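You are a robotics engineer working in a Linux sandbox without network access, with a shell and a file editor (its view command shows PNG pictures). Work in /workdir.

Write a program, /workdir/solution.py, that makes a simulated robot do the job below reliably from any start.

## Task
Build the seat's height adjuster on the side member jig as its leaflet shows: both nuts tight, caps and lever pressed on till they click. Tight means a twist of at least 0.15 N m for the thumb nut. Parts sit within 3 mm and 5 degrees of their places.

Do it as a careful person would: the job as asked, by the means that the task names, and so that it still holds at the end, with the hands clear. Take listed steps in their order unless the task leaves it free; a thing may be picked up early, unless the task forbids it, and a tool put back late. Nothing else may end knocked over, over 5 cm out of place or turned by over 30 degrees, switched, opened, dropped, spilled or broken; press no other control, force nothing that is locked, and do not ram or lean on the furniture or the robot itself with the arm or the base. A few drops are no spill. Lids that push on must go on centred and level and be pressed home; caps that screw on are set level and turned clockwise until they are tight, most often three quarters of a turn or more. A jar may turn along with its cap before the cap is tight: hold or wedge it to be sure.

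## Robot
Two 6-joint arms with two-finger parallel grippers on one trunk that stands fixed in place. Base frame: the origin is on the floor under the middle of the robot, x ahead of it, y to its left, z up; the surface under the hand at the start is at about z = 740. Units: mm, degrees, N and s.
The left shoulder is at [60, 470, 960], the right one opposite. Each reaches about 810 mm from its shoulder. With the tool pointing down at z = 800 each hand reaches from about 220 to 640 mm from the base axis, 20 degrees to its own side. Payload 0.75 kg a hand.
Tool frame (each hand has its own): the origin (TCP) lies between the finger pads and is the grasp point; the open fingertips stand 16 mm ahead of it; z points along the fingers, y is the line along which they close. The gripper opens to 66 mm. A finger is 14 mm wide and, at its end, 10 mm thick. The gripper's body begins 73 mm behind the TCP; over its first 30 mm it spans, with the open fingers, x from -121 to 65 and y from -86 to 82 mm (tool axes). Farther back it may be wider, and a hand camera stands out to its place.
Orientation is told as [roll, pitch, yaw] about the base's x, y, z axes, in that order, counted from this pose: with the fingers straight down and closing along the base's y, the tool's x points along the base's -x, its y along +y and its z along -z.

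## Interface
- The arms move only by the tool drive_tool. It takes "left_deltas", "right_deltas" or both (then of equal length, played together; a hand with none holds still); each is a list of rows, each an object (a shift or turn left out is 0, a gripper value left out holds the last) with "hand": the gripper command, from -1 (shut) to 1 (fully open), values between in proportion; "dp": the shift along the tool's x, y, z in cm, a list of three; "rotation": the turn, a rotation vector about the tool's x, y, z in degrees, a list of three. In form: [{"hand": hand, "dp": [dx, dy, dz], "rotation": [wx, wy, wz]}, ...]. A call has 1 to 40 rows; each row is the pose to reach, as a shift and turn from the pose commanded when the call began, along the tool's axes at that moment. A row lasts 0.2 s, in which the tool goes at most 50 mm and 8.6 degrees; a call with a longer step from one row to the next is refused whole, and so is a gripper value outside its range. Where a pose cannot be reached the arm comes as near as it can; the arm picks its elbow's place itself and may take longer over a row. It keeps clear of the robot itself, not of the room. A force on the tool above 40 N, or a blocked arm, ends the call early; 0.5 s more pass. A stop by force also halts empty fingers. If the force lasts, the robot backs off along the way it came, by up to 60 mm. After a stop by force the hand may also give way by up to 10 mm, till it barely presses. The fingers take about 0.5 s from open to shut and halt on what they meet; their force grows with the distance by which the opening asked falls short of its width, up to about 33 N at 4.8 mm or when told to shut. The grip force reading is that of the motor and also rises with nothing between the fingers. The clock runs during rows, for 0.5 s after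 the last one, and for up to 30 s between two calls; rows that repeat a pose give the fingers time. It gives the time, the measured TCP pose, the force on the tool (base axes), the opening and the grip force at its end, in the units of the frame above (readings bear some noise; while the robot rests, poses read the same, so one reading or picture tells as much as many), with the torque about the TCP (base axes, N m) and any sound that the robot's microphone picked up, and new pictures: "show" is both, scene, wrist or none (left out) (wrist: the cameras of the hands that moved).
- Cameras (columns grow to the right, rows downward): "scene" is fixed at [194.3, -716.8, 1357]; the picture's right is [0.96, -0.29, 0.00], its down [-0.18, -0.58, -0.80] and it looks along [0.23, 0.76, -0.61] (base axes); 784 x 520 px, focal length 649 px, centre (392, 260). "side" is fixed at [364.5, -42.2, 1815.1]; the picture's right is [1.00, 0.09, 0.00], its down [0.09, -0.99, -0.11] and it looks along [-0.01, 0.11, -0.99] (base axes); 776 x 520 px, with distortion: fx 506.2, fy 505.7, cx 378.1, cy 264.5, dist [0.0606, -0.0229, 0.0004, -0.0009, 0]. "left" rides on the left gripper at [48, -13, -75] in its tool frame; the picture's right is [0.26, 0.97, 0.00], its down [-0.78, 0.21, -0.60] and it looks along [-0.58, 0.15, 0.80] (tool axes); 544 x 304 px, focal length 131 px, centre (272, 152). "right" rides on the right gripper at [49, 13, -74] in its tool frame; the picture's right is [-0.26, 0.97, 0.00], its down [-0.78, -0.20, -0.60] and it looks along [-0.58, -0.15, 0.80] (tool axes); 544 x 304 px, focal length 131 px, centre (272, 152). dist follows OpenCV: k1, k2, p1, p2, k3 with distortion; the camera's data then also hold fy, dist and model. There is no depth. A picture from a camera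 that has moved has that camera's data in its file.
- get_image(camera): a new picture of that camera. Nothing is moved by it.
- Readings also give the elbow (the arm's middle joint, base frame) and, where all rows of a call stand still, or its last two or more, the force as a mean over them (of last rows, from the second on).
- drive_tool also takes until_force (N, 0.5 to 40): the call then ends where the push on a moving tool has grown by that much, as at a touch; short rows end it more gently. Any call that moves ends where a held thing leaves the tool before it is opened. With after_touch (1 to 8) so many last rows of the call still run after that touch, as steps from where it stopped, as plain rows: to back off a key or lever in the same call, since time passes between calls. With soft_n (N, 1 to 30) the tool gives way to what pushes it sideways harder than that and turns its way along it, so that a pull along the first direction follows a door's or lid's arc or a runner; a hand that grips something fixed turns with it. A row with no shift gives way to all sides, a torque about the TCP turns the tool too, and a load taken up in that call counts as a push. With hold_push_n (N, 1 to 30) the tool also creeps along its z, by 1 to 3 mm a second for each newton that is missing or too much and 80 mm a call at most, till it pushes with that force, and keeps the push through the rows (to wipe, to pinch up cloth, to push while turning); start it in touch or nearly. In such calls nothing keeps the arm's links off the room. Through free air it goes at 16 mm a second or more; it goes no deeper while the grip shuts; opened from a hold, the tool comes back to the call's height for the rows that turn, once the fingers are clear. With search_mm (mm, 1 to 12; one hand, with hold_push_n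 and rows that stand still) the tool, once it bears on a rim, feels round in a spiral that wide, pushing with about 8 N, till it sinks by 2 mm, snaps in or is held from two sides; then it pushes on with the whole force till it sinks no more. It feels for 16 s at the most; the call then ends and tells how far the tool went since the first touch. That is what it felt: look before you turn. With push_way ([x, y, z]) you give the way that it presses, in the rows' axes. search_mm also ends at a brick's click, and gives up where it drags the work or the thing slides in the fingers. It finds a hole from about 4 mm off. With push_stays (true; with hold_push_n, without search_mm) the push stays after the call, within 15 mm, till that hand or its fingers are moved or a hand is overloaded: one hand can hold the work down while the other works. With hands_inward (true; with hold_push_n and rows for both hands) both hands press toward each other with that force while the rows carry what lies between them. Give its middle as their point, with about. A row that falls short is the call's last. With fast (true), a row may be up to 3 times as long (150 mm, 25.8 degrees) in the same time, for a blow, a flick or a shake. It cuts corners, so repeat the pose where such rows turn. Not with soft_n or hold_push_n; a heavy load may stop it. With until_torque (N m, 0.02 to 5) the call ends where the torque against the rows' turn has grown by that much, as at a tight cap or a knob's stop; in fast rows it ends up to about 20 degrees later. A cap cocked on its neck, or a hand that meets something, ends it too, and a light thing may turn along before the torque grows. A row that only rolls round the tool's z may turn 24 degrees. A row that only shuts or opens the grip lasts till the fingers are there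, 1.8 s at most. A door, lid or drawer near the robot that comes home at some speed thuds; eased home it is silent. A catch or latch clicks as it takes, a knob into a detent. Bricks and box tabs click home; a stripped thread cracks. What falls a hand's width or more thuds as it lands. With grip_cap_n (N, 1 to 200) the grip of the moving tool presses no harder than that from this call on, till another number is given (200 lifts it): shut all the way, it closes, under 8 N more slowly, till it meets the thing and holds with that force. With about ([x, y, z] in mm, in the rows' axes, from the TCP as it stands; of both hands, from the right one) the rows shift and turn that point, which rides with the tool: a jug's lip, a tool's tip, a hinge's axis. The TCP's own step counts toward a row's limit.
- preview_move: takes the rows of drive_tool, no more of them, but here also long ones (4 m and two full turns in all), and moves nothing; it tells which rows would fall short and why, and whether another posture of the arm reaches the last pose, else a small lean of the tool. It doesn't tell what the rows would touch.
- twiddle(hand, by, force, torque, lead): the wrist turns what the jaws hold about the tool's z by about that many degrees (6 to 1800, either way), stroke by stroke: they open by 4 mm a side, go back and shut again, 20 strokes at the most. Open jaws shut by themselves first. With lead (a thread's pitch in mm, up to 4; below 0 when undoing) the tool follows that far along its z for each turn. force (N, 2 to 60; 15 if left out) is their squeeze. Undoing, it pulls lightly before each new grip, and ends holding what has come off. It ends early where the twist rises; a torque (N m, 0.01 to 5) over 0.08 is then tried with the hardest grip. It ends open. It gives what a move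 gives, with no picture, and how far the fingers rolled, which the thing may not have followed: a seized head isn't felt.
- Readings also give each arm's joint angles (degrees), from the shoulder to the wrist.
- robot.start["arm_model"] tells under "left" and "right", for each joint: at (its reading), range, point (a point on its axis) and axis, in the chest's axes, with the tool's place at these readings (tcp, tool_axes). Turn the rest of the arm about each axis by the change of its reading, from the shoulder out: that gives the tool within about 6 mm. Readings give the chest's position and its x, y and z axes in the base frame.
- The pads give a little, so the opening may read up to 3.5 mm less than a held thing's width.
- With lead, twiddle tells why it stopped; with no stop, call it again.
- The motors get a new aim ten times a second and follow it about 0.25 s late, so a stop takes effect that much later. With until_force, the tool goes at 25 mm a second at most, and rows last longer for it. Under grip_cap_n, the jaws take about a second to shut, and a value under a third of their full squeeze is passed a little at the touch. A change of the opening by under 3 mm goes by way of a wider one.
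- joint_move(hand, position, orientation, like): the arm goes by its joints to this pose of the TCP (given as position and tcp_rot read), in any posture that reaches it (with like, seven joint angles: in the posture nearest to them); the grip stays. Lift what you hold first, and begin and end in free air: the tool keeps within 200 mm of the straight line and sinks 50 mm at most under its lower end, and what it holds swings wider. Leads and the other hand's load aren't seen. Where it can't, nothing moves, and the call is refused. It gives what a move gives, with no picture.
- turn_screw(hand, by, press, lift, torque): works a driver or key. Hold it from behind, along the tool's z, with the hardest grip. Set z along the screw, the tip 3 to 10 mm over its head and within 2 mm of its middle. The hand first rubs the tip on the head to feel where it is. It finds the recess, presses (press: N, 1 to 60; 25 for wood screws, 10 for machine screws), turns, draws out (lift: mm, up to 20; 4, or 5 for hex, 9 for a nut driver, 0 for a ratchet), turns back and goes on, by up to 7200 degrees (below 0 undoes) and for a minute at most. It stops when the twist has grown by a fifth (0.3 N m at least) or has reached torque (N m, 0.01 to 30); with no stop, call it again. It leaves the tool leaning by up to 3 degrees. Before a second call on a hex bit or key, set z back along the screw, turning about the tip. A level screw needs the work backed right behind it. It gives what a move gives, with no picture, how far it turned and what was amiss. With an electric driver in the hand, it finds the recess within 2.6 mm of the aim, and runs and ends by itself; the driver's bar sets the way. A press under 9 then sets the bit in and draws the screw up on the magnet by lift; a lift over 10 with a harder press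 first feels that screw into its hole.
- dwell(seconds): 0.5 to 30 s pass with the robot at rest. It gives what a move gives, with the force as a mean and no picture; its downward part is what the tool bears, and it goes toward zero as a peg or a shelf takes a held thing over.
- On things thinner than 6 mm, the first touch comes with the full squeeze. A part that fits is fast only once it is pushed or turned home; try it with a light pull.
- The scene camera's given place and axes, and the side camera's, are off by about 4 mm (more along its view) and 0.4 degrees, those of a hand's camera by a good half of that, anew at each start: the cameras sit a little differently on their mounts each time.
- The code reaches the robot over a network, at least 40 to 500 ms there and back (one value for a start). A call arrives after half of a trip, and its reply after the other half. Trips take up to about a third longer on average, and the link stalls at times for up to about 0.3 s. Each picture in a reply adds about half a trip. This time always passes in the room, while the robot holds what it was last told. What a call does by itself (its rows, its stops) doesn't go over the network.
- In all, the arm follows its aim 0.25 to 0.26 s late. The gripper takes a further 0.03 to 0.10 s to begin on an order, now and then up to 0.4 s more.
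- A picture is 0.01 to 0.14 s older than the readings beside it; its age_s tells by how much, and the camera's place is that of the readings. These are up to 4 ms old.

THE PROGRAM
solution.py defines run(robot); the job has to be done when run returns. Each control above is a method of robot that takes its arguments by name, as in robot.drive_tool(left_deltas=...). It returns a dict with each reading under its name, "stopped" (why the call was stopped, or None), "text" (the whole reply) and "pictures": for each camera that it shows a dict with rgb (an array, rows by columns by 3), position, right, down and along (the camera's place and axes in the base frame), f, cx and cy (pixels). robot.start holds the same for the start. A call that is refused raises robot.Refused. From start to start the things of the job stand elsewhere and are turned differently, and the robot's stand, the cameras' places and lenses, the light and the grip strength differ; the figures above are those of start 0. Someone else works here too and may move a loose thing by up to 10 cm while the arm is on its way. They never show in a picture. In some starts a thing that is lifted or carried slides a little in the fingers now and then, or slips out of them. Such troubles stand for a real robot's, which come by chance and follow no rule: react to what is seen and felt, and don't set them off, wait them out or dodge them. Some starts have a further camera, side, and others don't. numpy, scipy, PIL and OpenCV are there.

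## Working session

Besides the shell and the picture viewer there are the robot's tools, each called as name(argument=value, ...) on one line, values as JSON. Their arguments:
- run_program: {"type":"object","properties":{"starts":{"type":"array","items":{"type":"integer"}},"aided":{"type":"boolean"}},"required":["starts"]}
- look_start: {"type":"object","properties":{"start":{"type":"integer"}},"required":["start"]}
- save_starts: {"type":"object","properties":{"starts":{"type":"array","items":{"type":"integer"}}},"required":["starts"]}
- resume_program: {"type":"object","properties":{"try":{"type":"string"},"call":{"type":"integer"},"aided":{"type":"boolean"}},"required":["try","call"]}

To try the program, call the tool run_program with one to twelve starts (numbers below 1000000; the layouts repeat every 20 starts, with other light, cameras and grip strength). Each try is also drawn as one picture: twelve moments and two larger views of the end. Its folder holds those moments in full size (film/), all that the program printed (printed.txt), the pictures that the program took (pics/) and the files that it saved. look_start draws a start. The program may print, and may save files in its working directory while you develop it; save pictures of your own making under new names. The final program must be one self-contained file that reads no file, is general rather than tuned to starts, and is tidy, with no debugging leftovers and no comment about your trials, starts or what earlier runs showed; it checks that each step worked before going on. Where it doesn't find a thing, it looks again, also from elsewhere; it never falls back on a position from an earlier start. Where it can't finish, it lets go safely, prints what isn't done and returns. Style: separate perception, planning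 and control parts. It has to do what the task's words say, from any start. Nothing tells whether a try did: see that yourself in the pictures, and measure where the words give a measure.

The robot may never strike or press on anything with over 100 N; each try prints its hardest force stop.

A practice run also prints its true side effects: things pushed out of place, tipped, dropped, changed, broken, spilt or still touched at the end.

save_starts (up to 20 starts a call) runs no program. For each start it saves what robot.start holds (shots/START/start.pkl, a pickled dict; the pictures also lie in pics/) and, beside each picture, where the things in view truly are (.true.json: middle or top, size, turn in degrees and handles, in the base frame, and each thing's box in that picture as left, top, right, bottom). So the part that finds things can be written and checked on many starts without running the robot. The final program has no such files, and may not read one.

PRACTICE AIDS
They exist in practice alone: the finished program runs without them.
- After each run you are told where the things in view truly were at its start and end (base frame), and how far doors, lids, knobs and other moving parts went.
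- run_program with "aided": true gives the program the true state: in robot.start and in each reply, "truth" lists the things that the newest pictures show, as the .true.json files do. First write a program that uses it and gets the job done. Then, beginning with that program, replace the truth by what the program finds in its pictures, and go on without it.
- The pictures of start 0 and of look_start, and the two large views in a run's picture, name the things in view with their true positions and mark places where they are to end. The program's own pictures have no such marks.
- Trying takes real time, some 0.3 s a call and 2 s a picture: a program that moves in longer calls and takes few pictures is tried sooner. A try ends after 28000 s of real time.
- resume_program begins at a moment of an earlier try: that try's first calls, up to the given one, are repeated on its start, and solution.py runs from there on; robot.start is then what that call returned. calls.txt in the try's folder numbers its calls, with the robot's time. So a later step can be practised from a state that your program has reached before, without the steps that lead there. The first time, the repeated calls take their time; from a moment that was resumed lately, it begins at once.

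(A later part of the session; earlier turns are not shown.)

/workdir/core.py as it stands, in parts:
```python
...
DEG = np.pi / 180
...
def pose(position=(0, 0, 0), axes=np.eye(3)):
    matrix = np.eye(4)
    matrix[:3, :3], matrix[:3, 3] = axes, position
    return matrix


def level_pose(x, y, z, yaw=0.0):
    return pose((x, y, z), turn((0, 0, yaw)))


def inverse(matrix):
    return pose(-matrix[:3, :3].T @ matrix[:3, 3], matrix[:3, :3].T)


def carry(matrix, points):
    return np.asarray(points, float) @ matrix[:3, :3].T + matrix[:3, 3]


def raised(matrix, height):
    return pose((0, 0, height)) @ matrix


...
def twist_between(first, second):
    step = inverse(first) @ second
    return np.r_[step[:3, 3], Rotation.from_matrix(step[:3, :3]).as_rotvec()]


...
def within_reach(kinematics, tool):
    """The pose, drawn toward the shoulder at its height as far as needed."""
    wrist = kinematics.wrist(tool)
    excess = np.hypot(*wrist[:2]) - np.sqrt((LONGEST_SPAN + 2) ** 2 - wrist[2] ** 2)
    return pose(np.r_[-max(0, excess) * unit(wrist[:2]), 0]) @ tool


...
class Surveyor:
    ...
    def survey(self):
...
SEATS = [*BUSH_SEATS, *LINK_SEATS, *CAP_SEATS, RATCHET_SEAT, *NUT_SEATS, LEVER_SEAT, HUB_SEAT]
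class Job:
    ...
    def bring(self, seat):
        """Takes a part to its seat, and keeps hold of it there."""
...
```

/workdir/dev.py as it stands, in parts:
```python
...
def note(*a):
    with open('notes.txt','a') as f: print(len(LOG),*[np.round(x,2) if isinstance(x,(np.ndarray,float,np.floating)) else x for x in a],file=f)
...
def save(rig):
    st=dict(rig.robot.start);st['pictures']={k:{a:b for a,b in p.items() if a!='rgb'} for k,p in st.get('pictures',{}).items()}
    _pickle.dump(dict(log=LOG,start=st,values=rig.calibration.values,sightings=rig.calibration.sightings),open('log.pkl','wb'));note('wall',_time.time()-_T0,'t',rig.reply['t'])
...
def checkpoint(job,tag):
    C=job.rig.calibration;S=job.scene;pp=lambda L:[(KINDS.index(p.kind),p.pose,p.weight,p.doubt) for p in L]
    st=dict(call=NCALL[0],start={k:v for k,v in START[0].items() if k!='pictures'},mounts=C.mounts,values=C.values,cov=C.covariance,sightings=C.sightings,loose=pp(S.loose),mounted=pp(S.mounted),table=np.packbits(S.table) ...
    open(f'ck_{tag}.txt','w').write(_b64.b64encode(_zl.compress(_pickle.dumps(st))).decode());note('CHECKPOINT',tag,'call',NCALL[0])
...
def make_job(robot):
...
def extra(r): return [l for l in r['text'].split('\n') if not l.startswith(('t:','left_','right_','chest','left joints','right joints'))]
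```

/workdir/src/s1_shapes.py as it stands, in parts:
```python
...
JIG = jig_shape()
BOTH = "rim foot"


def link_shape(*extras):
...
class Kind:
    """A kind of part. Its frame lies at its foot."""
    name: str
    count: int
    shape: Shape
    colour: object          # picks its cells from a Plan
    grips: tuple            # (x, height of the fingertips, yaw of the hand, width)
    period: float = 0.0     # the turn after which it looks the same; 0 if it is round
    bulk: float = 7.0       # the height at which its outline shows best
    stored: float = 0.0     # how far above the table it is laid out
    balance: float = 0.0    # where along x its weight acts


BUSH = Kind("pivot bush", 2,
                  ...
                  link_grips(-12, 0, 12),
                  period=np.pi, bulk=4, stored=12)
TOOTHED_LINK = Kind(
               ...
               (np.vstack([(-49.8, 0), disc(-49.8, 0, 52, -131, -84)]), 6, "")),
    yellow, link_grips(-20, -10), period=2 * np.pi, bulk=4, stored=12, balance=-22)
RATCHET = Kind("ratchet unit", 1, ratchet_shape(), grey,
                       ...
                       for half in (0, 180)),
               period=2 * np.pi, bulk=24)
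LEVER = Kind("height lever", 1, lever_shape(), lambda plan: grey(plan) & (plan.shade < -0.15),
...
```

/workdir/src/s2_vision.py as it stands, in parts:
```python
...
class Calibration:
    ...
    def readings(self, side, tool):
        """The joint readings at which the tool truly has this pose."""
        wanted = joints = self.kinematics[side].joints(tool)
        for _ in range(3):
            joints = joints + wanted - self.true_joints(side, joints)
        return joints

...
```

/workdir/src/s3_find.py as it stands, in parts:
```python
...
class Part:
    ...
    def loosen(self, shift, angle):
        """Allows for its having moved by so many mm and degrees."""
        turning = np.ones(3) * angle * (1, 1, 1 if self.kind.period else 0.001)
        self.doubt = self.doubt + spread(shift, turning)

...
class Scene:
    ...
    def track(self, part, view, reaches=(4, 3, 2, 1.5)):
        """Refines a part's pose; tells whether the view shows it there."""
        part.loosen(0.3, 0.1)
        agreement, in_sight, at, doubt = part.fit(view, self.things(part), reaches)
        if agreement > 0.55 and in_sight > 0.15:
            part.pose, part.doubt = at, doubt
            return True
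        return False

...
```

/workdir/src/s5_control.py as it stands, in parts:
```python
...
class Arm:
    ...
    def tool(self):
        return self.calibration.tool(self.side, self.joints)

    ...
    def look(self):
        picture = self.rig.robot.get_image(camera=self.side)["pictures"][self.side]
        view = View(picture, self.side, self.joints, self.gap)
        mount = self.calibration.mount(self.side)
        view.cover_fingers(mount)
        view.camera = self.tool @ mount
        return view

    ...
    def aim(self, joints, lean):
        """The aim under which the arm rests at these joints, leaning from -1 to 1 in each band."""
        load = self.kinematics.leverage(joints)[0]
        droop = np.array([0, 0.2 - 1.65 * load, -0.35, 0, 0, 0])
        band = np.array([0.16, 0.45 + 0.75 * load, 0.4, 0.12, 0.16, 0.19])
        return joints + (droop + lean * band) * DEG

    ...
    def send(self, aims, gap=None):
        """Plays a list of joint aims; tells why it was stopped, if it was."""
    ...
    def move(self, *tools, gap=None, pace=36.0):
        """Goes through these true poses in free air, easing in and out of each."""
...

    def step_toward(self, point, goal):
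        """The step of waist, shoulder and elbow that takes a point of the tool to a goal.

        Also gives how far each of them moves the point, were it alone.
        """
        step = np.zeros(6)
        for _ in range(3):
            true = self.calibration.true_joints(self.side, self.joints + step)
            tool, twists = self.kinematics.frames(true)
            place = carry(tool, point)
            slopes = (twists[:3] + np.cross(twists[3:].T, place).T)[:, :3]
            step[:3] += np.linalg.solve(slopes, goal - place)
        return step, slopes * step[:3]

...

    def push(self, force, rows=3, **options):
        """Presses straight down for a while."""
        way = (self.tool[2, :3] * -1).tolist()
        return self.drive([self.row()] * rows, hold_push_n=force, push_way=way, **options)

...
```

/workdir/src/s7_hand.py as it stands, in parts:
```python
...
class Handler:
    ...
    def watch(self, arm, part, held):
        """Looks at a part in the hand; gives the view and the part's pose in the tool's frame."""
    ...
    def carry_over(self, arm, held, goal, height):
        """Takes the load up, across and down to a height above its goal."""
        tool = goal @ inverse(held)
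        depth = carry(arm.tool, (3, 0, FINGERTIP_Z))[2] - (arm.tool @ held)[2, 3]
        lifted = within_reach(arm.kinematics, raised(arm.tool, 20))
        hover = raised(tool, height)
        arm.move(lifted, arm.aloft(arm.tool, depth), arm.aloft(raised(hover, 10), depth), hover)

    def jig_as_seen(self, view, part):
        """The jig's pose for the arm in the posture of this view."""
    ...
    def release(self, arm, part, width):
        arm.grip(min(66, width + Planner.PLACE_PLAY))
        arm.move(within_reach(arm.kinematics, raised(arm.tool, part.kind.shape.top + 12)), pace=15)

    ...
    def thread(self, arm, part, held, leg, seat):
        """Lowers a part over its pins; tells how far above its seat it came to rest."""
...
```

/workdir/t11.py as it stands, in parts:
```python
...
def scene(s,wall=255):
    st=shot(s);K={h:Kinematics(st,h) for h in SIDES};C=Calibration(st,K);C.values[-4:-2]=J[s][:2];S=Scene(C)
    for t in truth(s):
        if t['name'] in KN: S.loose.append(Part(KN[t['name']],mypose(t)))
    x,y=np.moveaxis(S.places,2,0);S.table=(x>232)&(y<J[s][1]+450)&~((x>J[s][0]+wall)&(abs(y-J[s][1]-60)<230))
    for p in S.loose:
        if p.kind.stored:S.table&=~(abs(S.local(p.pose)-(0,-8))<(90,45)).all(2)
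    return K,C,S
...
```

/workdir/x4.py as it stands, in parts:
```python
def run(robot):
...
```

```bash
cd /workdir && cat src/s6_survey.py src/s7_hand.py src/s8_job.py dev.py x4.py x6.py build.py dv.py
```

```text
class Surveyor:
    """Takes the hand cameras round to calibrate the arms and to find the parts."""
    JIG_VIEWS = ((10, 60, 900, -20, 0), (-30, -20, 870, -75, 0), (-10, 40, 860, -50, 20),
                 (20, 60, 850, 50, 0))
    TABLE_VIEWS = ((330, 90, 930, 0), (330, 300, 930, 0), (530, 300, 940, 0), (520, 110, 930, 12))

    def __init__(self, rig, scene):
        self.rig, self.scene, self.calibration = rig, scene, rig.calibration

    def sight_jig(self, view, first=False):
        """Adds what a view shows of the jig to the calibration."""
        expected, covariance = self.calibration.expect(view.side, view.joints)
        if first:
            fit = first_jig_fit(view, expected, covariance)
        else:
            into = inverse(view.camera)
            others = [(shape, into @ at) for shape, at in self.scene.things()[1:]]
            fit = view.fit(JIG, expected, covariance, (8, 6, 4, 3, 2, 1.5), others)
        good = fit.agreement > 0.7 and fit.seen > 100
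        if good:
            self.calibration.add(view.side, view.joints, fit)
            view.camera = (self.calibration.tool(view.side, view.joints)
                           @ self.calibration.mount(view.side))
        return good

    def sight_fingers(self, view):
        expected, covariance = self.calibration.expect(view.side)
        fingers = Fingers(view.gap)
        fits = [view.fit(fingers, expected, covariance, (6, 4, 3, 2, 1.5),
                         first=twisted(expected, np.array([x, y, 0, 0, 0, 0.0])))
                for x in (0, -3, 3) for y in (0, -3, 3)]
        fit = max(fits, key=lambda each: each.agreement)
        if fit.agreement > 0.8:
            self.calibration.add(view.side, None, fit)
        return fit.agreement > 0.8

    def calibrate(self, arm):
        """Finds the jig with one arm and looks at it from several sides."""
        for x, y, z in ((420, 70, 950), (380, -30, 970), (400, 170, 970), (440, 20, 1000)):
            arm.move(within_reach(arm.kinematics, hand_pose(x, y * arm.sign, z, 15 * DEG * arm.sign)),
                     gap=66)
            view = arm.look()
            if self.sight_jig(view, first=True):
                break
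        else:
            raise Trouble("the jig was not found")
        views = [view]
        for x, y, z, yaw, tilt in self.JIG_VIEWS:
            jig_x, jig_y, _ = self.calibration.jig[:3, 3]
            arm.move(within_reach(arm.kinematics, hand_pose(
                jig_x + x, jig_y + y * arm.sign, z, yaw * DEG * arm.sign, tilt * DEG)))
            views.append(arm.look())
            self.sight_jig(views[-1])
        if not sum(self.sight_fingers(view) for view in views[:3]):
            raise Trouble(f"the {arm.side} fingers were not recognised")
        return views

    def scan(self, arm, shift=(0, 0), yaw=0.0):
        """Looks over the arm's half of the table."""
        views, jig_y = [], self.calibration.jig[1, 3]
        for x, y, z, tilt in self.TABLE_VIEWS:
            arm.move(within_reach(arm.kinematics, hand_pose(
                x + shift[0], jig_y + (y + shift[1]) * arm.sign, z, yaw * arm.sign, tilt * DEG)),
                gap=66)
            views.append(arm.look())
            if abs(y) < 200:
                self.sight_jig(views[-1])
        return views

    def survey(self):
        views = []
        for side in SIDES:
            arm = self.rig.use(side)
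            views += self.calibrate(arm) + self.scan(arm)
        for view in views:
            view.camera = (self.calibration.tool(view.side, view.joints)
                           @ self.calibration.mount(view.side))
            self.scene.update(view)


class Mislaid(Trouble):
    """A part is not where it was taken to be."""


class Handler:
    """Picks parts up and sets them down, watching them with the hand's camera."""

    def __init__(self, rig, scene, surveyor):
        self.rig, self.scene, self.surveyor = rig, scene, surveyor

    def find(self, arm, part):
        """Takes a look from above; gives the part as it is known then."""
        view = arm.look()
        self.scene.update(view)
        alike = [each for each in self.scene.loose if each.kind is part.kind]
        found = min(alike, key=lambda each: np.linalg.norm(each.middle - part.middle), default=None)
        if found is None or np.linalg.norm(found.middle - part.middle) > 8:
            raise Mislaid(f"the {part.kind.name} has moved")
        if abs(wrapped(yaw_of(found.pose) - yaw_of(part.pose))) > 90 * DEG:
            found.pose = found.pose @ level_pose(0, 0, 0, part.kind.period)
        found.loosen((2, 2, 0.3), (0.1, 0.1, 2))
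        self.confirm(found, view)
        return found

    def confirm(self, part, view):
        if not self.scene.track(part, view):
            self.scene.loose.remove(part)
            raise Mislaid(f"the {part.kind.name} is not where it was")

    def pick(self, part, leg):
        """Grips a part and lifts it; gives it, and its pose in the tool's frame."""
        arm, hand = self.rig.use(leg.side), leg.picking
        opening = min(66, leg.width + Planner.PICK_PLAY)
        tool = part.pose @ hand
        overhead = pose(-30 * unit(tool[:3, 0] * (1, 1, 0))) @ tool
        arm.move(arm.aloft(arm.tool), arm.aloft(overhead), gap=66)
        part = self.find(arm, part)
        tips = carry(hand, (3, 0, FINGERTIP_Z))[2]
        above = part.kind.shape.top - tips + 7
        arm.move(raised(part.pose @ hand, above + 12), raised(part.pose @ hand, above), gap=opening)
        self.confirm(part, arm.look())
        tool, pinch = part.pose @ hand, np.array([1, 0, FINGERTIP_Z])
        arm.move(raised(tool, 3), pace=8)
        arm.settle(pinch, carry(tool, pinch), 0.8, 0.6)
        arm.grip(0)
        if abs(arm.gap + 1.5 - leg.width) > 3.5:
            note('gap', arm.gap)
        closing = arm.tool[:3, 1]
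        miss = (carry(arm.tool, pinch) - carry(part.pose @ hand, pinch)) @ closing
        part.pose = pose(miss * closing * (1, 1, 0)) @ part.pose
        part.loosen((0.6, 0.6, 0.2), (1.5, 1.5, 1.5))
        self.confirm(part, arm.look())
        held = inverse(arm.tool) @ part.pose
        self.scene.vacate(part)
        return arm, part, held

    def watch(self, arm, part, held):
        """Looks at a part in the hand; gives the view and the part's pose in the tool's frame."""
        view = arm.look()
        part.pose = arm.tool @ held
        part.loosen(0.3, 1.5)
        if not self.scene.track(part, view):
            raise Mislaid(f"the {part.kind.name} slipped")
        return view, inverse(arm.tool) @ part.pose

    def carry_over(self, arm, held, goal, height):
        """Takes the load up, across and down to a height above its goal."""
        tool = goal @ inverse(held)
        depth = carry(arm.tool, (3, 0, FINGERTIP_Z))[2] - (arm.tool @ held)[2, 3]
        lifted = within_reach(arm.kinematics, raised(arm.tool, 20))
        hover = raised(tool, height)
        arm.move(lifted, arm.aloft(arm.tool, depth), arm.aloft(raised(hover, 10), depth), hover)

    def jig_as_seen(self, view, part):
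        """The jig's pose for the arm in the posture of this view."""
        calibration, into = self.rig.calibration, inverse(view.camera)
        others = [(shape, into @ at) for shape, at in self.scene.things()[1:]]
        expected, covariance = calibration.expect(view.side, view.joints)
        fit = view.fit(JIG, expected, 4 * covariance, (4, 3, 2, 1.5),
                       others + [(part.kind.shape, into @ part.pose)])
        note('jig', fit.seen, fit.agreement, (view.camera @ fit.pose - calibration.jig)[:3, 3])
        return view.camera @ fit.pose if fit.agreement > 0.6 else calibration.jig

    def release(self, arm, part, width):
        arm.grip(min(66, width + Planner.PLACE_PLAY))
        arm.move(within_reach(arm.kinematics, raised(arm.tool, part.kind.shape.top + 12)), pace=15)

    def put_down(self, arm, part, held, leg):
        goal = leg.rest @ leg.spin
        self.carry_over(arm, held, goal, 12)
        _, held = self.watch(arm, part, held)
        arm.move(raised(goal, 3) @ inverse(held), pace=8)
        arm.descend(held[:3, 3], (arm.tool @ held)[2, 3] - goal[2, 3] + 0.5)
        place = arm.tool @ held
        self.release(arm, part, leg.width)
        part.pose = level_pose(*place[:2, 3], goal[2, 3], yaw_of(place) * (part.kind.period > 0))
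        part.doubt, part.weight = np.zeros((6, 6)), 1.0
        part.loosen((2, 2, 0.6), (0.1, 0.1, 3))
        self.scene.loose.append(part)

    def thread(self, arm, part, held, leg, seat):
        """Lowers a part over its pins; tells how far above its seat it came to rest."""
        place = seat.pose @ leg.spin
        self.carry_over(arm, held, self.rig.calibration.jig @ place, seat.clear + 7)
        for height in sorted({seat.clear, seat.entry}, reverse=True):
            for _ in range(3):
                view, held = self.watch(arm, part, held)
                goal = self.jig_as_seen(view, part) @ place
                miss = twist_between(raised(goal, height + 3), part.pose)
                note('miss', miss[:3], miss[3:] / DEG, 'held', held[:3, 3])
                if not part.kind.period:
                    place = place @ level_pose(0, 0, 0, miss[5])
                    goal, miss[5] = goal @ level_pose(0, 0, 0, miss[5]), 0
                if (abs(miss) < (3, 3, 6, 1.5 * DEG, 1.5 * DEG, 0.6 * DEG)).all():
                    break
                arm.move(raised(goal, height + 4) @ inverse(held), pace=8)
            ok = arm.settle(held[:3, 3], raised(goal, height + 2)[:3, 3], 0.4, 1.2)
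            note('settled', ok, (arm.tool @ held - goal)[:3, 3])
            if height > seat.entry:
                arm.descend(held[:3, 3], height - seat.entry - 2, steady=0.1)
        arm.descend(held[:3, 3], (arm.tool @ held - goal)[2, 3] + 2)
        note('down', (arm.tool @ held - goal)[:3, 3], arm.force)
        return held, goal


# ======================================================================================
# The job
# ======================================================================================

@dataclass
class Seat:
    """Where a part belongs in the jig's frame, and from how far above it is put there."""
    kind: Kind
    name: str
    pose: np.ndarray
    clear: float            # its foot is above the pins here
    entry: float = None     # the close fit begins here
    pressed: bool = False

    def __post_init__(self):
        self.entry = self.entry or self.clear


def link_seat(kind, name, first, second):
    (x, y), (dx, dy) = np.add(first, second) / 2, np.subtract(second, first)
    return Seat(kind, name, level_pose(x, y, MEMBER_TOP + 2.3, np.arctan2(dy, dx)), 17.7, 7.7)


PINS = {"rear pivot": REAR_PIN, "front pivot": FRONT_PIN,
        "rear rail pin": REAR_RAIL_PIN, "front rail pin": FRONT_RAIL_PIN}
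SHAFT = (30, -18)
BUSH_SEATS = [Seat(BUSH, f"bush on the {name}", level_pose(*PINS[name], MEMBER_TOP), 20)
              for name in ("rear pivot", "front pivot")]
LINK_SEATS = [link_seat(TOOTHED_LINK, "toothed link", REAR_PIN, REAR_RAIL_PIN),
              link_seat(FRONT_LINK, "front link", FRONT_PIN, FRONT_RAIL_PIN)]
CAP_SEATS = [Seat(CAP, f"cap on the {name}", level_pose(*pin, MEMBER_TOP + 10), 10, pressed=True)
             for name, pin in PINS.items()]
RATCHET_SEAT = Seat(RATCHET, "ratchet unit", level_pose(*SHAFT, MEMBER_TOP), 40)
NUT_SEATS = [Seat(NUT, f"nut on the {name} stud", level_pose(*stud, MEMBER_TOP + 29), 11)
             for name, stud in zip(("far", "near"), STUDS)]
LEVER_SEAT = Seat(LEVER, "lever", level_pose(*SHAFT, MEMBER_TOP + 29, np.pi / 2), 12, pressed=True)
HUB_SEAT = Seat(HUB_CAP, "hub cap", level_pose(*SHAFT, MEMBER_TOP + 40), 5, pressed=True)
SEATS = [*BUSH_SEATS, *LINK_SEATS, *CAP_SEATS, RATCHET_SEAT, *NUT_SEATS, LEVER_SEAT, HUB_SEAT]


class Job:
    def __init__(self, robot):
        self.rig = Rig(robot)
        self.scene = Scene(self.rig.calibration)
        self.surveyor = Surveyor(self.rig, self.scene)
        self.handler = Handler(self.rig, self.scene, self.surveyor)

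    def bring(self, seat):
        """Takes a part to its seat, and keeps hold of it there."""
        calibration = self.rig.calibration
        for _ in range(3):
            goal = calibration.jig @ seat.pose
            loose = [part for part in self.scene.loose if part.kind is seat.kind]
            part = min(loose, key=lambda each: np.linalg.norm(each.middle - goal[:3, 3]))
            leg = Planner(calibration.kinematics, self.scene, part).first_leg(goal, seat.clear + 5)
            note(seat.name, leg.side, 'cost', leg.cost, 'tilt', np.arccos(-leg.picking[2, 2]) / DEG, leg.rest is not None)
            arm, part, held = self.handler.pick(part, leg)
            if leg.rest is None:
                return (arm, part, leg, *self.handler.thread(arm, part, held, leg, seat))
            self.handler.put_down(arm, part, held, leg)
# ---- development hooks
import pickle as _pickle, time as _time
LOG=[];_T0=_time.time()
def note(*a):
    with open('notes.txt','a') as f: print(len(LOG),*[np.round(x,2) if isinstance(x,(np.ndarray,float,np.floating)) else x for x in a],file=f)
np.set_printoptions(precision=2,suppress=True,linewidth=200)
_call=Rig.call;NCALL=[0]
def _logged(self,control,**k):
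    r=_call(self,control,**k);NCALL[0]+=1
    LOG.append(dict(kind='call',n=NCALL[0],control=control,args=k,reply={a:b for a,b in r.items() if a not in('pictures',)}));return r
Rig.call=_logged
_look=Arm.look
def _looked(self):
    v=_look(self);NCALL[0]+=1;v.index=len(LOG)
    LOG.append(dict(kind='view',n=NCALL[0],side=self.side,picture=dict(rgb=v.rgb,f=v.focal,cx=v.centre[0]+.5,cy=v.centre[1]+.5),joints=v.joints,gap=v.gap,camera=v.camera,values=self.calibration.values.copy()));return v
Arm.look=_looked
def save(rig):
    st=dict(rig.robot.start);st['pictures']={k:{a:b for a,b in p.items() if a!='rgb'} for k,p in st.get('pictures',{}).items()}
    _pickle.dump(dict(log=LOG,start=st,values=rig.calibration.values,sightings=rig.calibration.sightings),open('log.pkl','wb'));note('wall',_time.time()-_T0,'t',rig.reply['t'])
_track=Scene.track
def _tracked(self,part,view,*a):
    p0=part.pose.copy();t=Part(part.kind,p0,1,part.doubt.copy());t.loosen(.3,.1);ag,sh,at,_=t.fit(view,self.things(part),*a);ok=_track(self,part,view,*a);d=twist_between(p0,at)
    LOG[view.index].setdefault('parts',[]).append((KINDS.index(part.kind),inverse(view.camera)@at))
    note('  track',view.index,part.kind.name,ok,ag,sh,d[:3],d[3:]/DEG,'z',at[2,3]-TABLE_Z,'gap',view.gap);return ok
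Scene.track=_tracked
import base64 as _b64,zlib as _zl
def checkpoint(job,tag):
    C=job.rig.calibration;S=job.scene;pp=lambda L:[(KINDS.index(p.kind),p.pose,p.weight,p.doubt) for p in L]
    st=dict(call=NCALL[0],start={k:v for k,v in START[0].items() if k!='pictures'},mounts=C.mounts,values=C.values,cov=C.covariance,sightings=C.sightings,loose=pp(S.loose),mounted=pp(S.mounted),table=np.packbits(S.table),pad=np.packbits(S.pad),arms={h:(a.lean,a.parked) for h,a in job.rig.arms.items()})
    open(f'ck_{tag}.txt','w').write(_b64.b64encode(_zl.compress(_pickle.dumps(st))).decode());note('CHECKPOINT',tag,'call',NCALL[0])
START=[None]
class _Resumed:
    def __init__(s,robot,start): s._r=robot;s.start=start
    def __getattr__(s,k): return getattr(s._r,k)
def make_job(robot):
    if 'STATE' not in globals(): START[0]=robot.start;return Job(robot)
    st=_pickle.loads(_zl.decompress(_b64.b64decode(STATE)));s0=START[0]=st['start']
    s0['pictures']={h:dict(zip(('right','down','along'),(read_pose(s0,h)[:3,:3]@st['mounts'][h][:3,:3]).T)) for h in SIDES}
    job=Job(_Resumed(robot,s0));job.rig.reply=robot.start if 'left_position' in robot.start else robot.dwell(seconds=.5)
    C=job.rig.calibration;S=job.scene;C.values,C.covariance,C.sightings=st['values'],st['cov'],st['sightings'];NCALL[0]=st['call']
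    S.loose,S.mounted=[[Part(KINDS[k],*r) for k,*r in st[n]] for n in('loose','mounted')]
    S.table,S.pad=[np.unpackbits(st[n])[:S.table.size].reshape(S.table.shape)>0 for n in('table','pad')]
    for h,a in job.rig.arms.items(): a.lean,a.parked=st['arms'][h]
    return job
def extra(r): return [l for l in r['text'].split('\n') if not l.startswith(('t:','left_','right_','chest','left joints','right joints'))]
def run(robot):
    job=make_job(robot);H=job.handler
    try:
        if 'STATE' not in globals(): job.surveyor.survey()
        for seat in SEATS[len(job.scene.mounted):5]:
            checkpoint(job,len(job.scene.mounted))
            arm,part,leg,held,goal=job.bring(seat)
            if seat.pressed:
                for f in(6,12,20,28):
                    r=arm.push(f);note('push',f,(arm.tool@held-goal)[:3,3],arm.force,r['t'],extra(r))
            _,held=H.watch(arm,part,held);note('seated',(part.pose-goal)[:3,3])
            H.release(arm,part,leg.width);part.pose=goal;part.loosen((1,1,2),2)
            job.scene.track(part,arm.look());job.scene.mounted.append(part)
    finally: save(job.rig)
def run(robot):
    global LO,HI,WRIST,TRIES
    rig=Rig(robot);rng=np.random.default_rng(int(robot.start['left_position'][0]));arm=rig.use('left');K=arm.kinematics;P=np.array([1,0,20.]);out=[]
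    TRIES=6
    try:
        for k in range(36):
            span=[400,500,550,570,585,595][k%6];LO,HI,WRIST=[(.7,1.5,0),(.7,1.5,1),(.9,1.1,0)][k//6%3]
            a=rng.uniform(.7,.9);tilt=rng.choice([0,0,15])*DEG;T=hand_pose(0,0,0,-a+rng.uniform(-1,1),tilt);z=840
            w=T[:3,3]-K.hand*T[:3,2];r=np.sqrt(span**2-(z+w[2]-960)**2);T[:3,3]=np.r_[60+r*np.cos(a)-w[0],470-r*np.sin(a)-w[1],z]
            arm.move(within_reach(K,raised(pose((*rng.uniform(-60,20,2),0))@T,45)),within_reach(K,raised(T,40)),raised(T,8))
            g=carry(T,P);e0=carry(arm.tool,P)-g;n=arm.line_up(P,g,.6);e1=carry(arm.tool,P)-g;st=arm.step_toward(P,g)[0];pred=carry(arm.calibration.tool('left',arm.joints+arm.sink(P,g[2])),P)-g
            arm.nudge(arm.sink(P,g[2]));e2=carry(arm.tool,P)-g;o=unit((g-K.shoulder)*[1,1,0]);f=lambda e:np.array([e@o,np.cross(o,e)[2],e[2]])
            out.append(np.r_[span,k//6%3,n,f(e0),f(e1),f(pred),f(e2)]);note(out[-1])
    finally: np.save('out.npy',np.array(out));save(rig)
import sys,glob
def core(upto='9'): return ''.join(open(f).read() for f in sorted(glob.glob('/workdir/src/s*.py')) if f.split('/')[-1][1]<=upto)
if __name__=='__main__':
    open('/workdir/core.py','w').write(core())
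    open('/workdir/solution.py','w').write(core()+''.join('\n\n'+(f'STATE="{open(f).read()}"' if f.endswith('.txt') else open(f).read()) for f in sys.argv[1:]))
# offline helpers
import build,pickle,sys
open('/workdir/core.py','w').write(build.core())
from core import *
from mont import mont
np.set_printoptions(precision=2,suppress=True,linewidth=200)
def shot(s): return pickle.load(open(f'/workdir/shots/{s}/start.pkl','rb'))
def mkview(rep,h,K): return View(rep['pictures'][h],h,K[h].joints(read_pose(rep,h)),rep[h+'_finger_gap'])
def draw(v,items=(),s=3,crop=None,cover=False,gamma=1):
    im=(255*(v.rgb[:,:,::-1]/255.)**gamma).astype(np.uint8)
    if cover: im=im.copy(); im[v.covered>0,0]=150
    im=cv2.resize(im,None,fx=s,fy=s,interpolation=cv2.INTER_CUBIC)
    for i,(sh,at,*o) in enumerate(items):
        P=carry(at,sh.points[v.visible(sh,at,*o)])
        for u in v.pixels(P): cv2.circle(im,tuple(np.round(((u+.5)*s-.5)*16).astype(int).tolist()),14,[(0,255,255),(255,0,255),(255,255,0)][i%3],-1,cv2.LINE_AA,4)
    return im if crop is None else im[int(max(0,crop[1])*s):int(crop[3]*s),int(max(0,crop[0])*s):int(crop[2]*s)]
def getrun(name):
    d=pickle.load(open(f'/workdir/runs/{name}/log.pkl','rb'));st=d['start']
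    K={h:Kinematics(st,h) for h in SIDES};C=Calibration(st,K);C.values=d['values'];C.sightings=d['sightings'];V={}
    for i,e in enumerate(d['log']):
        if e['kind']=='view':
            v=View(e['picture'],e['side'],e['joints'],e['gap']);m=C.mount(v.side);v.cover_fingers(m);v.camera=C.tool(v.side,v.joints)@m;v.e=e;V[i]=v
    return d,C,V
def around(v,p,r=60,s=4,items=(),gamma=.8):
    u=v.pixels(carry(inverse(v.camera),np.array([p],float)))[0];return draw(v,items,s,(u[0]-r,u[1]-r*.75,u[0]+r,u[1]+r*.75),gamma=gamma)
def refit(C,V,fingers=True):
    C.sightings=[];K=C.kinematics
    for h in SIDES:
        for v in [v for v in V.values() if v.side==h and v.gap>60][:3]:
            at,cov=C.expect(h);f=v.fit(Fingers(v.gap),at,cov,(8,6,4,3,2,1.5))
            if f.agreement>.85:C.sightings.append((h,None,f.pose,np.linalg.solve(np.eye(6)+f.information@C.wobble(h,f.pose),f.information),f.pull*0))
    fits=[]
    for v in V.values():
        at,cov=C.expect(v.side,v.joints);f=v.fit(JIG,at,C.wobble(v.side,at)*25,(3,2,1.5))
        if f.agreement>.7 and f.seen>60: fits.append((v,f))
    for v,f in fits:
        blur=np.eye(6)+f.information@C.wobble(v.side,f.pose);C.sightings.append((v.side,v.joints,f.pose,np.linalg.solve(blur,f.information),np.linalg.solve(blur,f.pull)))
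    for _ in range(4): C.add(v.side,v.joints,Fit(f.pose))
    for v in V.values(): v.camera=C.tool(v.side,v.joints)@C.mount(v.side)
def ortho(v,T,z,x0,x1,y0,y1,res=.2,grid=10):
    x,y=np.meshgrid(np.arange(x0,x1,res),np.arange(y1,y0,-res));u=v.pixels(carry(inverse(v.camera)@T,np.dstack([x,y,0*x+z]))).astype(np.float32)
    im=cv2.remap((255*(v.rgb[:,:,::-1]/255.)**.8).astype(np.uint8),u[...,0],u[...,1],cv2.INTER_CUBIC)
    for a in range(int(np.ceil(x0/grid))*grid,x1,grid):
        for b in range(int(np.ceil(y0/grid))*grid,y1,grid): cv2.circle(im,(int((a-x0)/res),int((y1-b)/res)),2 if a==0 or b==0 else 1,(0,0,255),-1)
    return im
```

```bash
cd /workdir && ls start0 start0/pics runs shots/0 shots/0/pics; cat runs/010_start0/notes.txt | head -120; cat shots/0/pics/*scene*.true.json | head -c 3500
```

```text
runs:
002_start13
003_start0
004_start0
005_start0
005_start21
005_start42
006_start0
007_start0
008_start0
008_start14
008_start9
009_start102
009_start103
009_start107
009_start115
010_start0
010_start9
011_start0
012_start1
012_start2

shots/0:
pics
start.pkl

shots/0/pics:
000_left.json
000_left.png
000_left.true.json
000_right.json
000_right.png
000_right.true.json
000_scene.json
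000_scene.png
000_scene.true.json
000_side.json
000_side.png
000_side.true.json

start0:
pics

start0/pics:
000_left.json
000_left.png
000_right.json
000_right.png
000_scene.json
000_scene.png
000_side.json
000_side.png
38 CHECKPOINT 0 call 38
38 bush on the rear pivot left cost 0.81 tilt 6.0 False
41   track 40 pivot bush True 0.86 0.91 [-0.1  -0.74 -0.01] [-0.  0.  0.] z 0.01 gap 66.0
43   track 42 pivot bush True 0.97 0.89 [ 0.33 -0.14  0.75] [-0.   -0.01  0.  ] z 0.76 gap 30.9
50   track 49 pivot bush True 0.78 0.4 [ 0.33 -0.16  0.11] [ 0.15 -0.39 -0.  ] z 0.87 gap 14.0
52   track 51 pivot bush True 0.81 0.43 [-0.47 -0.14 -0.28] [ 0.68 -0.77  0.  ] z 54.88 gap 14.0
52 jig 199 0.83 [-0.16 -0.84  0.25]
52 miss [-2.83 -1.33  5.57] [ 0.47 -0.72 -0.15] held [ 2.38 -0.27 22.41]
62 settled False [-0.46 -0.   21.61]
63 down [ 0.23 -1.18  0.59] [  6.6 -10.3  15.5]
64   track 63 pivot bush True 0.89 0.32 [ 0.08 -0.    0.  ] [ 0.23 -0.43  0.  ] z 26.91 gap 14.0
64 seated [ 0.27 -1.25  0.6 ]
67   track 66 pivot bush True 0.83 0.7 [ 0.79 -0.45  0.02] [0.17 0.22 0.  ] z 26.33 gap 24.1
67 CHECKPOINT 1 call 67
67 bush on the front pivot left cost 0.36 tilt 0.0 False
69   track 68 pivot bush True 0.88 0.91 [ 0.06 -0.46 -0.02] [ 0. -0.  0.] z 0.01 gap 66.0
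71   track 70 pivot bush True 0.93 0.88 [ 0.07 -0.15  0.37] [0. 0. 0.] z 0.38 gap 30.8
75   track 74 pivot bush True 0.89 0.47 [ 0.57 -0.46 -0.2 ] [ 0.24  0.56 -0.  ] z 0.18 gap 15.0
77   track 76 pivot bush True 0.86 0.46 [ 0.1  -0.04  0.38] [-0.04 -0.89 -0.  ] z 54.1 gap 15.0
77 jig 218 0.91 [-0.18 -0.55  0.02]
77 miss [-2.56 -0.06  4.96] [-0.13 -0.55 -0.76] held [ 0.48 -0.11 20.4 ]
78 settled True [ 0.12  0.05 21.05]
79 down [ 0.15 -0.5  -0.17] [ 0.9 -0.4 10.4]
80   track 79 pivot bush True 0.84 0.33 [-0.03  0.    0.07] [-0.27 -0.49  0.  ] z 26.04 gap 15.0
80 seated [ 0.13 -0.47 -0.1 ]
83   track 82 pivot bush True 0.96 0.74 [-0.44 -0.07  0.04] [-0.62 -0.64 -0.  ] z 26.17 gap 23.7
83 CHECKPOINT 2 call 83
83 toothed link left cost 1.75 tilt 6.0 False
85   track 84 toothed link True 0.92 0.69 [ 1.42  0.41 -0.24] [ 0.01 -0.02 -0.26] z 11.87 gap 65.8
87   track 86 toothed link True 0.85 0.73 [0.13 0.18 0.28] [ 0.02  0.04 -0.01] z 12.14 gap 36.4
100   track 99 toothed link True 0.88 0.56 [ 0.08  0.16 -0.33] [ 1.57 -0.17  0.06] z 11.82 gap 21.6
102   track 101 toothed link True 0.83 0.56 [ 0.02  0.02 -0.19] [-0.6  -0.42  0.02] z 52.71 gap 21.6
102 jig 229 0.94 [ 0.23 -0.96  0.63]
102 miss [ 0.13 -2.2   3.41] [-0.5  -0.45 -0.13] held [-19.43   0.31  17.59]
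112 settled False [-2.01  2.05  7.14]
114   track 113 toothed link True 0.84 0.55 [ 0.18 -0.03  0.23] [ 0.77 -0.53 -0.3 ] z 35.71 gap 21.6
114 jig 186 0.9 [ 0.45 -1.33  0.52]
114 miss [ 1.4  -2.83 -3.56] [-0.09 -1.12 -0.41] held [-19.63   0.28  17.39]
124 settled False [ 0.71 -1.09 11.22]
125 down [ 2.15 -2.98  6.87] [-11.1  15.4   9.1]
126   track 125 toothed link True 0.87 0.52 [ 0.19 -0.01  0.18] [ 0.05 -0.45 -0.21] z 35.61 gap 21.6
126 seated [ 1.97 -3.02  7.06]
129   track 128 toothed link True 0.89 0.69 [ 0.02 -0.14 -0.73] [ 2.52 -1.37  0.62] z 27.82 gap 30.5
129 CHECKPOINT 3 call 129
129 front link left cost 0.03 tilt 0.0 False
131   track 130 front link True 0.96 0.66 [0.1  0.14 0.05] [-0.02 -0.01  0.16] z 12.02 gap 66.1
133   track 132 front link True 0.92 0.75 [-0.35 -0.    0.1 ] [-0.01 -0.07 -0.06] z 12.12 gap 37.0
140   track 139 front link True 0.9 0.52 [-0.65  0.2   0.32] [-0.06 -0.06  0.01] z 12.44 gap 21.1
142   track 141 front link True 0.9 0.52 [ 0.34  0.01 -0.2 ] [-0.27  0.59 -0.28] z 53.37 gap 21.1
142 jig 179 0.91 [ 0.59 -0.14  0.44]
142 miss [ 2.61 -0.95  4.13] [-0.65  0.48 -0.62] held [ 0.97 -0.21 17.01]
144   track 143 front link True 0.85 0.51 [ 0.13  0.02 -0.09] [ 0.14  0.27 -0.  ] z 48.37 gap 21.1
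144 jig 164 0.91 [ 0.83 -0.44  0.45]
144 miss [ 1.31 -2.18 -1.  ] [-0.27 -0.24  0.01] held [ 1.1  -0.23 17.09]
147 settled True [ 0.43 -0.25 19.2 ]
149   track 148 front link True 0.86 0.52 [ 0.   -0.04 -0.05] [-0.22  0.07 -0.06] z 40.38 gap 21.1
149 jig 171 0.89 [ 0.57 -0.34  0.52]
149 miss [-0.18  0.2   0.9 ] [ 0.01 -0.    0.41] held [ 1.1  -0.19 17.14]
155 settled True [-0.56  0.18 10.83]
156 down [-0.22  0.82  0.56] [-6.3  5.   3.5]
157   track 156 front link True 0.87 0.49 [-0.05  0.02  0.03] [ 0.3  -0.7  -0.01] z 29.37 gap 21.1
157 seated [-0.17  0.82  0.59]
160   track 159 front link True 0.88 0.72 [ 0.51 -0.85 -1.93] [-0.3   1.38  0.53] z 26.85 gap 30.2
160 CHECKPOINT 4 call 160
160 cap on the rear pivot left cost 0.75 tilt 6.0 False
162   track 161 retaining cap True 0.88 0.81 [ 0.02  0.01 -0.17] [ 0.01 -0.    0.  ] z -0.29 gap 66.0
164   track 163 retaining cap True 0.67 0.83 [ 0.32 -0.11  0.22] [ 0. -0.  0.] z -0.08 gap 39.4
170   track 169 retaining cap True 0.79 0.53 [-0.53  0.31 -0.18] [-0.22  0.23  0.  ] z -0.26 gap 22.6
172   track 171 retaining cap True 0.7 0.51 [ 0.06 -0.13  0.13] [1.04 0.56 0.  ] z 54.28 gap 22.6
172 jig 148 0.99 [-0.22 -0.82  0.27]
172 miss [ 0.53 -0.08  5.  ] [ 1.35  0.34 -0.11] held [ 2.15 -0.05 22.02]
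182 settled False [-0.84  0.63  7.74]
183 down [ 0.7  -0.93  0.57] [ 2.8 -5.1  3.8]
184 push 6 [ 0.28 -1.21 -0.71] [-4.5  4.9  8.2] 287.6 ['heard: snap']
185 push 12 [ 0.42 -1.19 -0.82] [-4.9  5.7 13.7] 288.8 []
186 push 20 [ 0.75 -2.11 -1.91] [-3.   2.1 22.7] 290.0 []
187 push 28 [ 0.44 -3.34 -3.79] [  9.3 -14.7   6.6] 291.7 ['stops so far: 1, the hardest at 40 N', 'stopped in row 3 (left hand): the force on the tool passed its limit at 40 N (the readings are from after the stop); the commanded pose is now the measured one']
188   track 187 retaining cap True 0.78 0.53 [-0.24  0.45  0.15] [-0.54  0.35  0.  ] z 32.64 gap 22.4
188 seated [ 0.71 -2.9  -3.64]
191   track 190 retaining cap True 0.77 0.83 [ 0.86 -0.25 -1.71] [0.31 0.7  0.  ] z 34.57 gap 32.3
191 wall 224.98 t 294.3
{"time_s": 0.0, "things": [{"name": "pivot bush", "centre": [364.0, 300.0, 745.0], "size": [24.0, 24.0, 10.0], "yaw": 172.0, "tilt": 0, "foot_top_z": [740.0, 750.0], "box": [321, 186, 334, 196]}, {"name": "pivot bush", "centre": [306.0, 288.0, 745.0], "size": [24.0, 24.0, 10.0], "yaw": -123.0, "tilt": 0, "foot_top_z": [740.0, 750.0], "box": [291, 194, 304, 204]}, {"name": "front link", "centre": [505.0, 277.0, 755.0], "size": [131.0, 32.0, 6.0], "yaw": -79.0, "tilt": 0, "foot_top_z": [752.0, 758.0], "box": [383, 163, 426, 198]}, {"name": "toothed link", "centre": [537.0, 100.0, 755.0], "size": [152.0, 70.0, 6.0], "yaw": -79.0, "tilt": 0, "foot_top_z": [752.0, 758.0], "box": [419, 207, 495, 251]}, {"name": "ratchet unit", "centre": [524.0, -85.0, 760.0], "size": [53.0, 94.0, 41.0], "yaw": -94.0, "tilt": 0, "foot_top_z": [740.0, 781.0], "box": [458, 278, 522, 314]}, {"name": "retaining cap", "centre": [277.0, 397.0, 747.0], "size": [24.0, 24.0, 14.0], "yaw": 39.0, "tilt": 0, "foot_top_z": [740.0, 754.0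], "box": [266, 166, 279, 178]}, {"name": "retaining cap", "centre": [333.0, 370.0, 747.0], "size": [24.0, 24.0, 14.0], "yaw": -93.0, "tilt": 0, "foot_top_z": [740.0, 754.0], "box": [297, 168, 310, 180]}, {"name": "retaining cap", "centre": [380.0, 247.0, 747.0], "size": [24.0, 24.0, 14.0], "yaw": 2.0, "tilt": 0, "foot_top_z": [740.0, 754.0], "box": [335, 196, 349, 209]}, {"name": "retaining cap", "centre": [255.0, 311.0, 747.0], "size": [24.0, 24.0, 14.0], "yaw": -93.0, "tilt": 0, "foot_top_z": [740.0, 754.0], "box": [260, 190, 274, 203]}, {"name": "thumb nut", "centre": [398.0, -147.0, 748.0], "size": [22.0, 22.0, 16.0], "yaw": -121.0, "tilt": 0, "foot_top_z": [740.0, 756.0], "box": [415, 342, 431, 360]}, {"name": "thumb nut", "centre": [354.0, -314.0, 748.0], "size": [22.0, 22.0, 16.0], "yaw": 51.0, "tilt": 0, "foot_top_z": [740.0, 756.0], "box": [425, 450, 445, 474]}, {"name": "height lever", "centre": [569.0, -170.0, 748.0], "size": [147.0, 38.0, 16.0], "yaw": -13.0, "tilt": 0, "foot_top_z": [740.0, 756.0], "box": [494, 320, 604, 349]}, {"name": "hub cap", "centre": [317.0, -188.0, 747.0], "size": [26.0, 26.0, 14.0], "yaw": -75.0, "tilt": 0, "foot_top_z": [740.0, 754.0], "box": [362, 378, 382, 400]}, {"name": "link pad", "centre": [523.0, 182.0, 746.0], "size": [340.0, 90.0, 12.0], "yaw": -79.0, "tilt": 0, "foot_top_z": [740.0, 752.0], "box": [365, 162, 508, 271]}, {"name": "height adjuster leaflet", "centre": [725.0, 135.0, 873.0], "size": [420.0, 193.0, 265.0], "yaw": -90.0, "tilt": 0, "foot_top_z": [740.0, 1005.0], "box": [453, 16, 688, 289]}]}
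```

View /workdir/start0/pics/000_scene.png

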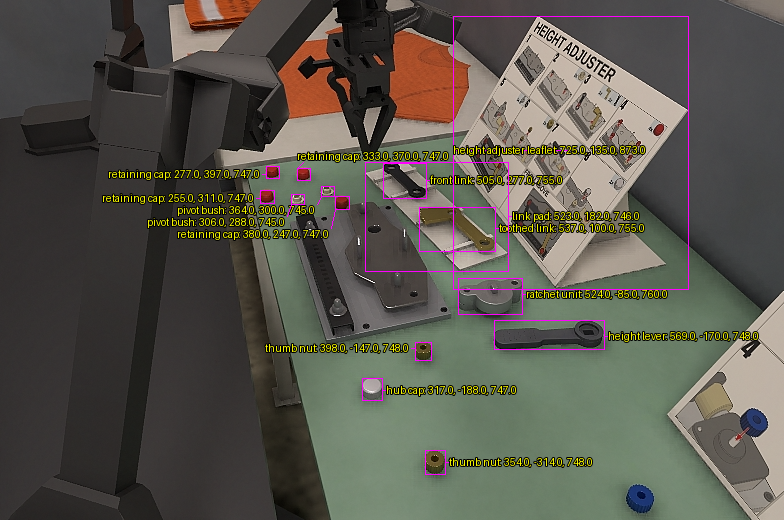

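```bash
cd /workdir && python3 - <<'EOF'
import re
p='src/s5_control.py';s=open(p).read()
a=s.index('    def step_toward');b=s.index('    def push(')
s=s[:a]+'''    def approach(self, tool, points, across, along, rise=7.0):
        """Comes down to a pose, again if need be, until these points of the tool are close enough."""
        offset = np.zeros(3)
        for attempt in range(7):
            goal = pose(offset) @ tool
            self.move(within_reach(self.kinematics, raised(goal, rise)), goal, pace=7)
            misses = carry(tool, points) - carry(self.tool, points)
            miss, slack = misses.mean(0), 1 + 0.12 * attempt
            note('   approach', attempt, miss, np.linalg.norm(misses[:, :2], axis=1).max())
            if (np.linalg.norm(misses[:, :2], axis=1).max() < across * slack
                    and abs(miss[2]) < along * slack):
                return
            offset = np.clip(offset + 0.7 * miss, -4, 4)

    def lower(self, depth):
        """Goes on straight down; a joint that is under way keeps the lead of its aim."""
        start, lean = self.joints, self.lean
        step = self.calibration.readings(self.side, raised(self.tool, -depth)) - start
        way = np.sign(step) * (abs(step) > 0.1 * DEG)
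        lean = np.where(way == 0, lean, way * np.clip(way * lean, 0.7, 1.5))
        shares = np.linspace(0, 1, 2 + int(depth / 4))[1:]
        self.send([self.aim(start + share * step, lean) for share in (*shares, 1)])

'''+s[b:]
open(p,'w').write(s)

p='src/s7_hand.py';s=open(p).read()
s=s.replace('''        arm.move(raised(tool, 3), pace=8)
        arm.settle(pinch, carry(tool, pinch), 0.8, 0.6)
''','''        arm.approach(tool, [pinch], 1.3, 0.9)
''')
s=s.replace('''        arm.move(raised(goal, 3) @ inverse(held), pace=8)
        arm.descend(held[:3, 3], (arm.tool @ held)[2, 3] - goal[2, 3] + 0.5)
''','''        arm.move(raised(goal, 3) @ inverse(held), pace=8)
        arm.lower((arm.tool @ held)[2, 3] - goal[2, 3] + 1)
''')
a=s.index('    def thread(')
s=s[:a]+'''    def thread(self, arm, part, held, leg, seat):
        """Lowers a part over its pins; tells how far above its seat it came to rest."""
        place = seat.pose @ leg.spin
        self.carry_over(arm, held, self.rig.calibration.jig @ place, seat.clear + 9)
        for height in sorted({seat.clear, seat.entry}, reverse=True):
            view, held = self.watch(arm, part, held)
            jig = self.jig_as_seen(view, part)
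            miss = twist_between(jig @ place, part.pose)
            note('miss', miss[:3], miss[3:] / DEG, 'held', held[:3, 3])
            if not part.kind.period:
                place = place @ level_pose(0, 0, 0, miss[5])
            goal = jig @ place
            arm.approach(raised(goal, height + 2.5) @ inverse(held), carry(held, part.kind.holes),
                         0.8 if height == seat.entry else 1.5, 1.8)
            note('entry', (arm.tool @ held - goal)[:3, 3])
        arm.lower((arm.tool @ held - goal)[2, 3] - max(seat.entry - 6, -1.5))
        note('in', (arm.tool @ held - goal)[:3, 3], 'wanted', max(seat.entry - 6, -1.5), arm.force)
        if (arm.tool @ held - goal)[2, 3] > seat.entry - 2.5:
            r = arm.push(10, search_mm=4)
            note('search', (arm.tool @ held - goal)[:3, 3], arm.force, r['t'], extra(r))
        if (arm.tool @ held - goal)[2, 3] > 0.5:
            arm.lower((arm.tool @ held - goal)[2, 3] + 1.5)
        note('down', (arm.tool @ held - goal)[:3, 3], arm.force, extra(self.rig.reply))
        return held, goal
'''
open(p,'w').write(s)

p='src/s1_shapes.py';s=open(p).read()
s=s.replace('''    balance: float = 0.0    # where along x its weight acts
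''','''    balance: float = 0.0    # where along x its weight acts
    holes: tuple = ((0, 0, 0),)
''')
s=s.replace('''                  period=np.pi, bulk=4, stored=12)''','''                  period=np.pi, bulk=4, stored=12, holes=LINK_EYES)''')
s=s.replace('''bulk=4, stored=12, balance=-22)''','''bulk=4, stored=12, balance=-22,
    holes=LINK_EYES)''')
s=s.replace('''               period=2 * np.pi, bulk=24)''','''               period=2 * np.pi, bulk=24, holes=((-36, 12, 0), (36, 12, 0)))''')
s=s.replace('''BOTH = "rim foot"
''','''BOTH = "rim foot"
LINK_EYES = ((-49.8, 0, 0), (49.8, 0, 0))
''')
open(p,'w').write(s)

s=open('dev.py').read()
s=s.replace("arms={h:(a.lean,a.parked)","arms={h:(a.command,a.parked)").replace("a.lean,a.parked=st['arms'][h]","a.command,a.parked=st['arms'][h]")
open('dev.py','w').write(s)
open('x4.py','w').write('''def run(robot):
    job=make_job(robot);H=job.handler
    try:
        if 'STATE' not in globals(): job.surveyor.survey()
        for seat in SEATS[len(job.scene.mounted):9]:
            checkpoint(job,len(job.scene.mounted))
            arm,part,leg,held,goal=job.bring(seat)
            if seat.pressed and 'snap' not in job.rig.reply['text']:
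                for f in(7,12,18):
                    r=arm.push(f);note('push',f,(arm.tool@held-goal)[:3,3],arm.force,r['t'],extra(r))
                    if 'snap' in r['text']: break
            _,held=H.watch(arm,part,held);note('seated',(part.pose-goal)[:3,3])
            H.release(arm,part,leg.width);part.pose=goal;part.loosen((1,1,2),2)
            job.scene.track(part,arm.look());job.scene.mounted.append(part)
        checkpoint(job,len(job.scene.mounted))
    finally: save(job.rig)
''')
s=open('src/s2_vision.py').read()
EOF
sed -i 's/agreement > 0.55 and in_sight > 0.15/agreement > 0.45 and in_sight > 0.15/' src/s3_find.py
python3 build.py dev.py x4.py && python3 -c "import solution"
```

```text
(no output)
```

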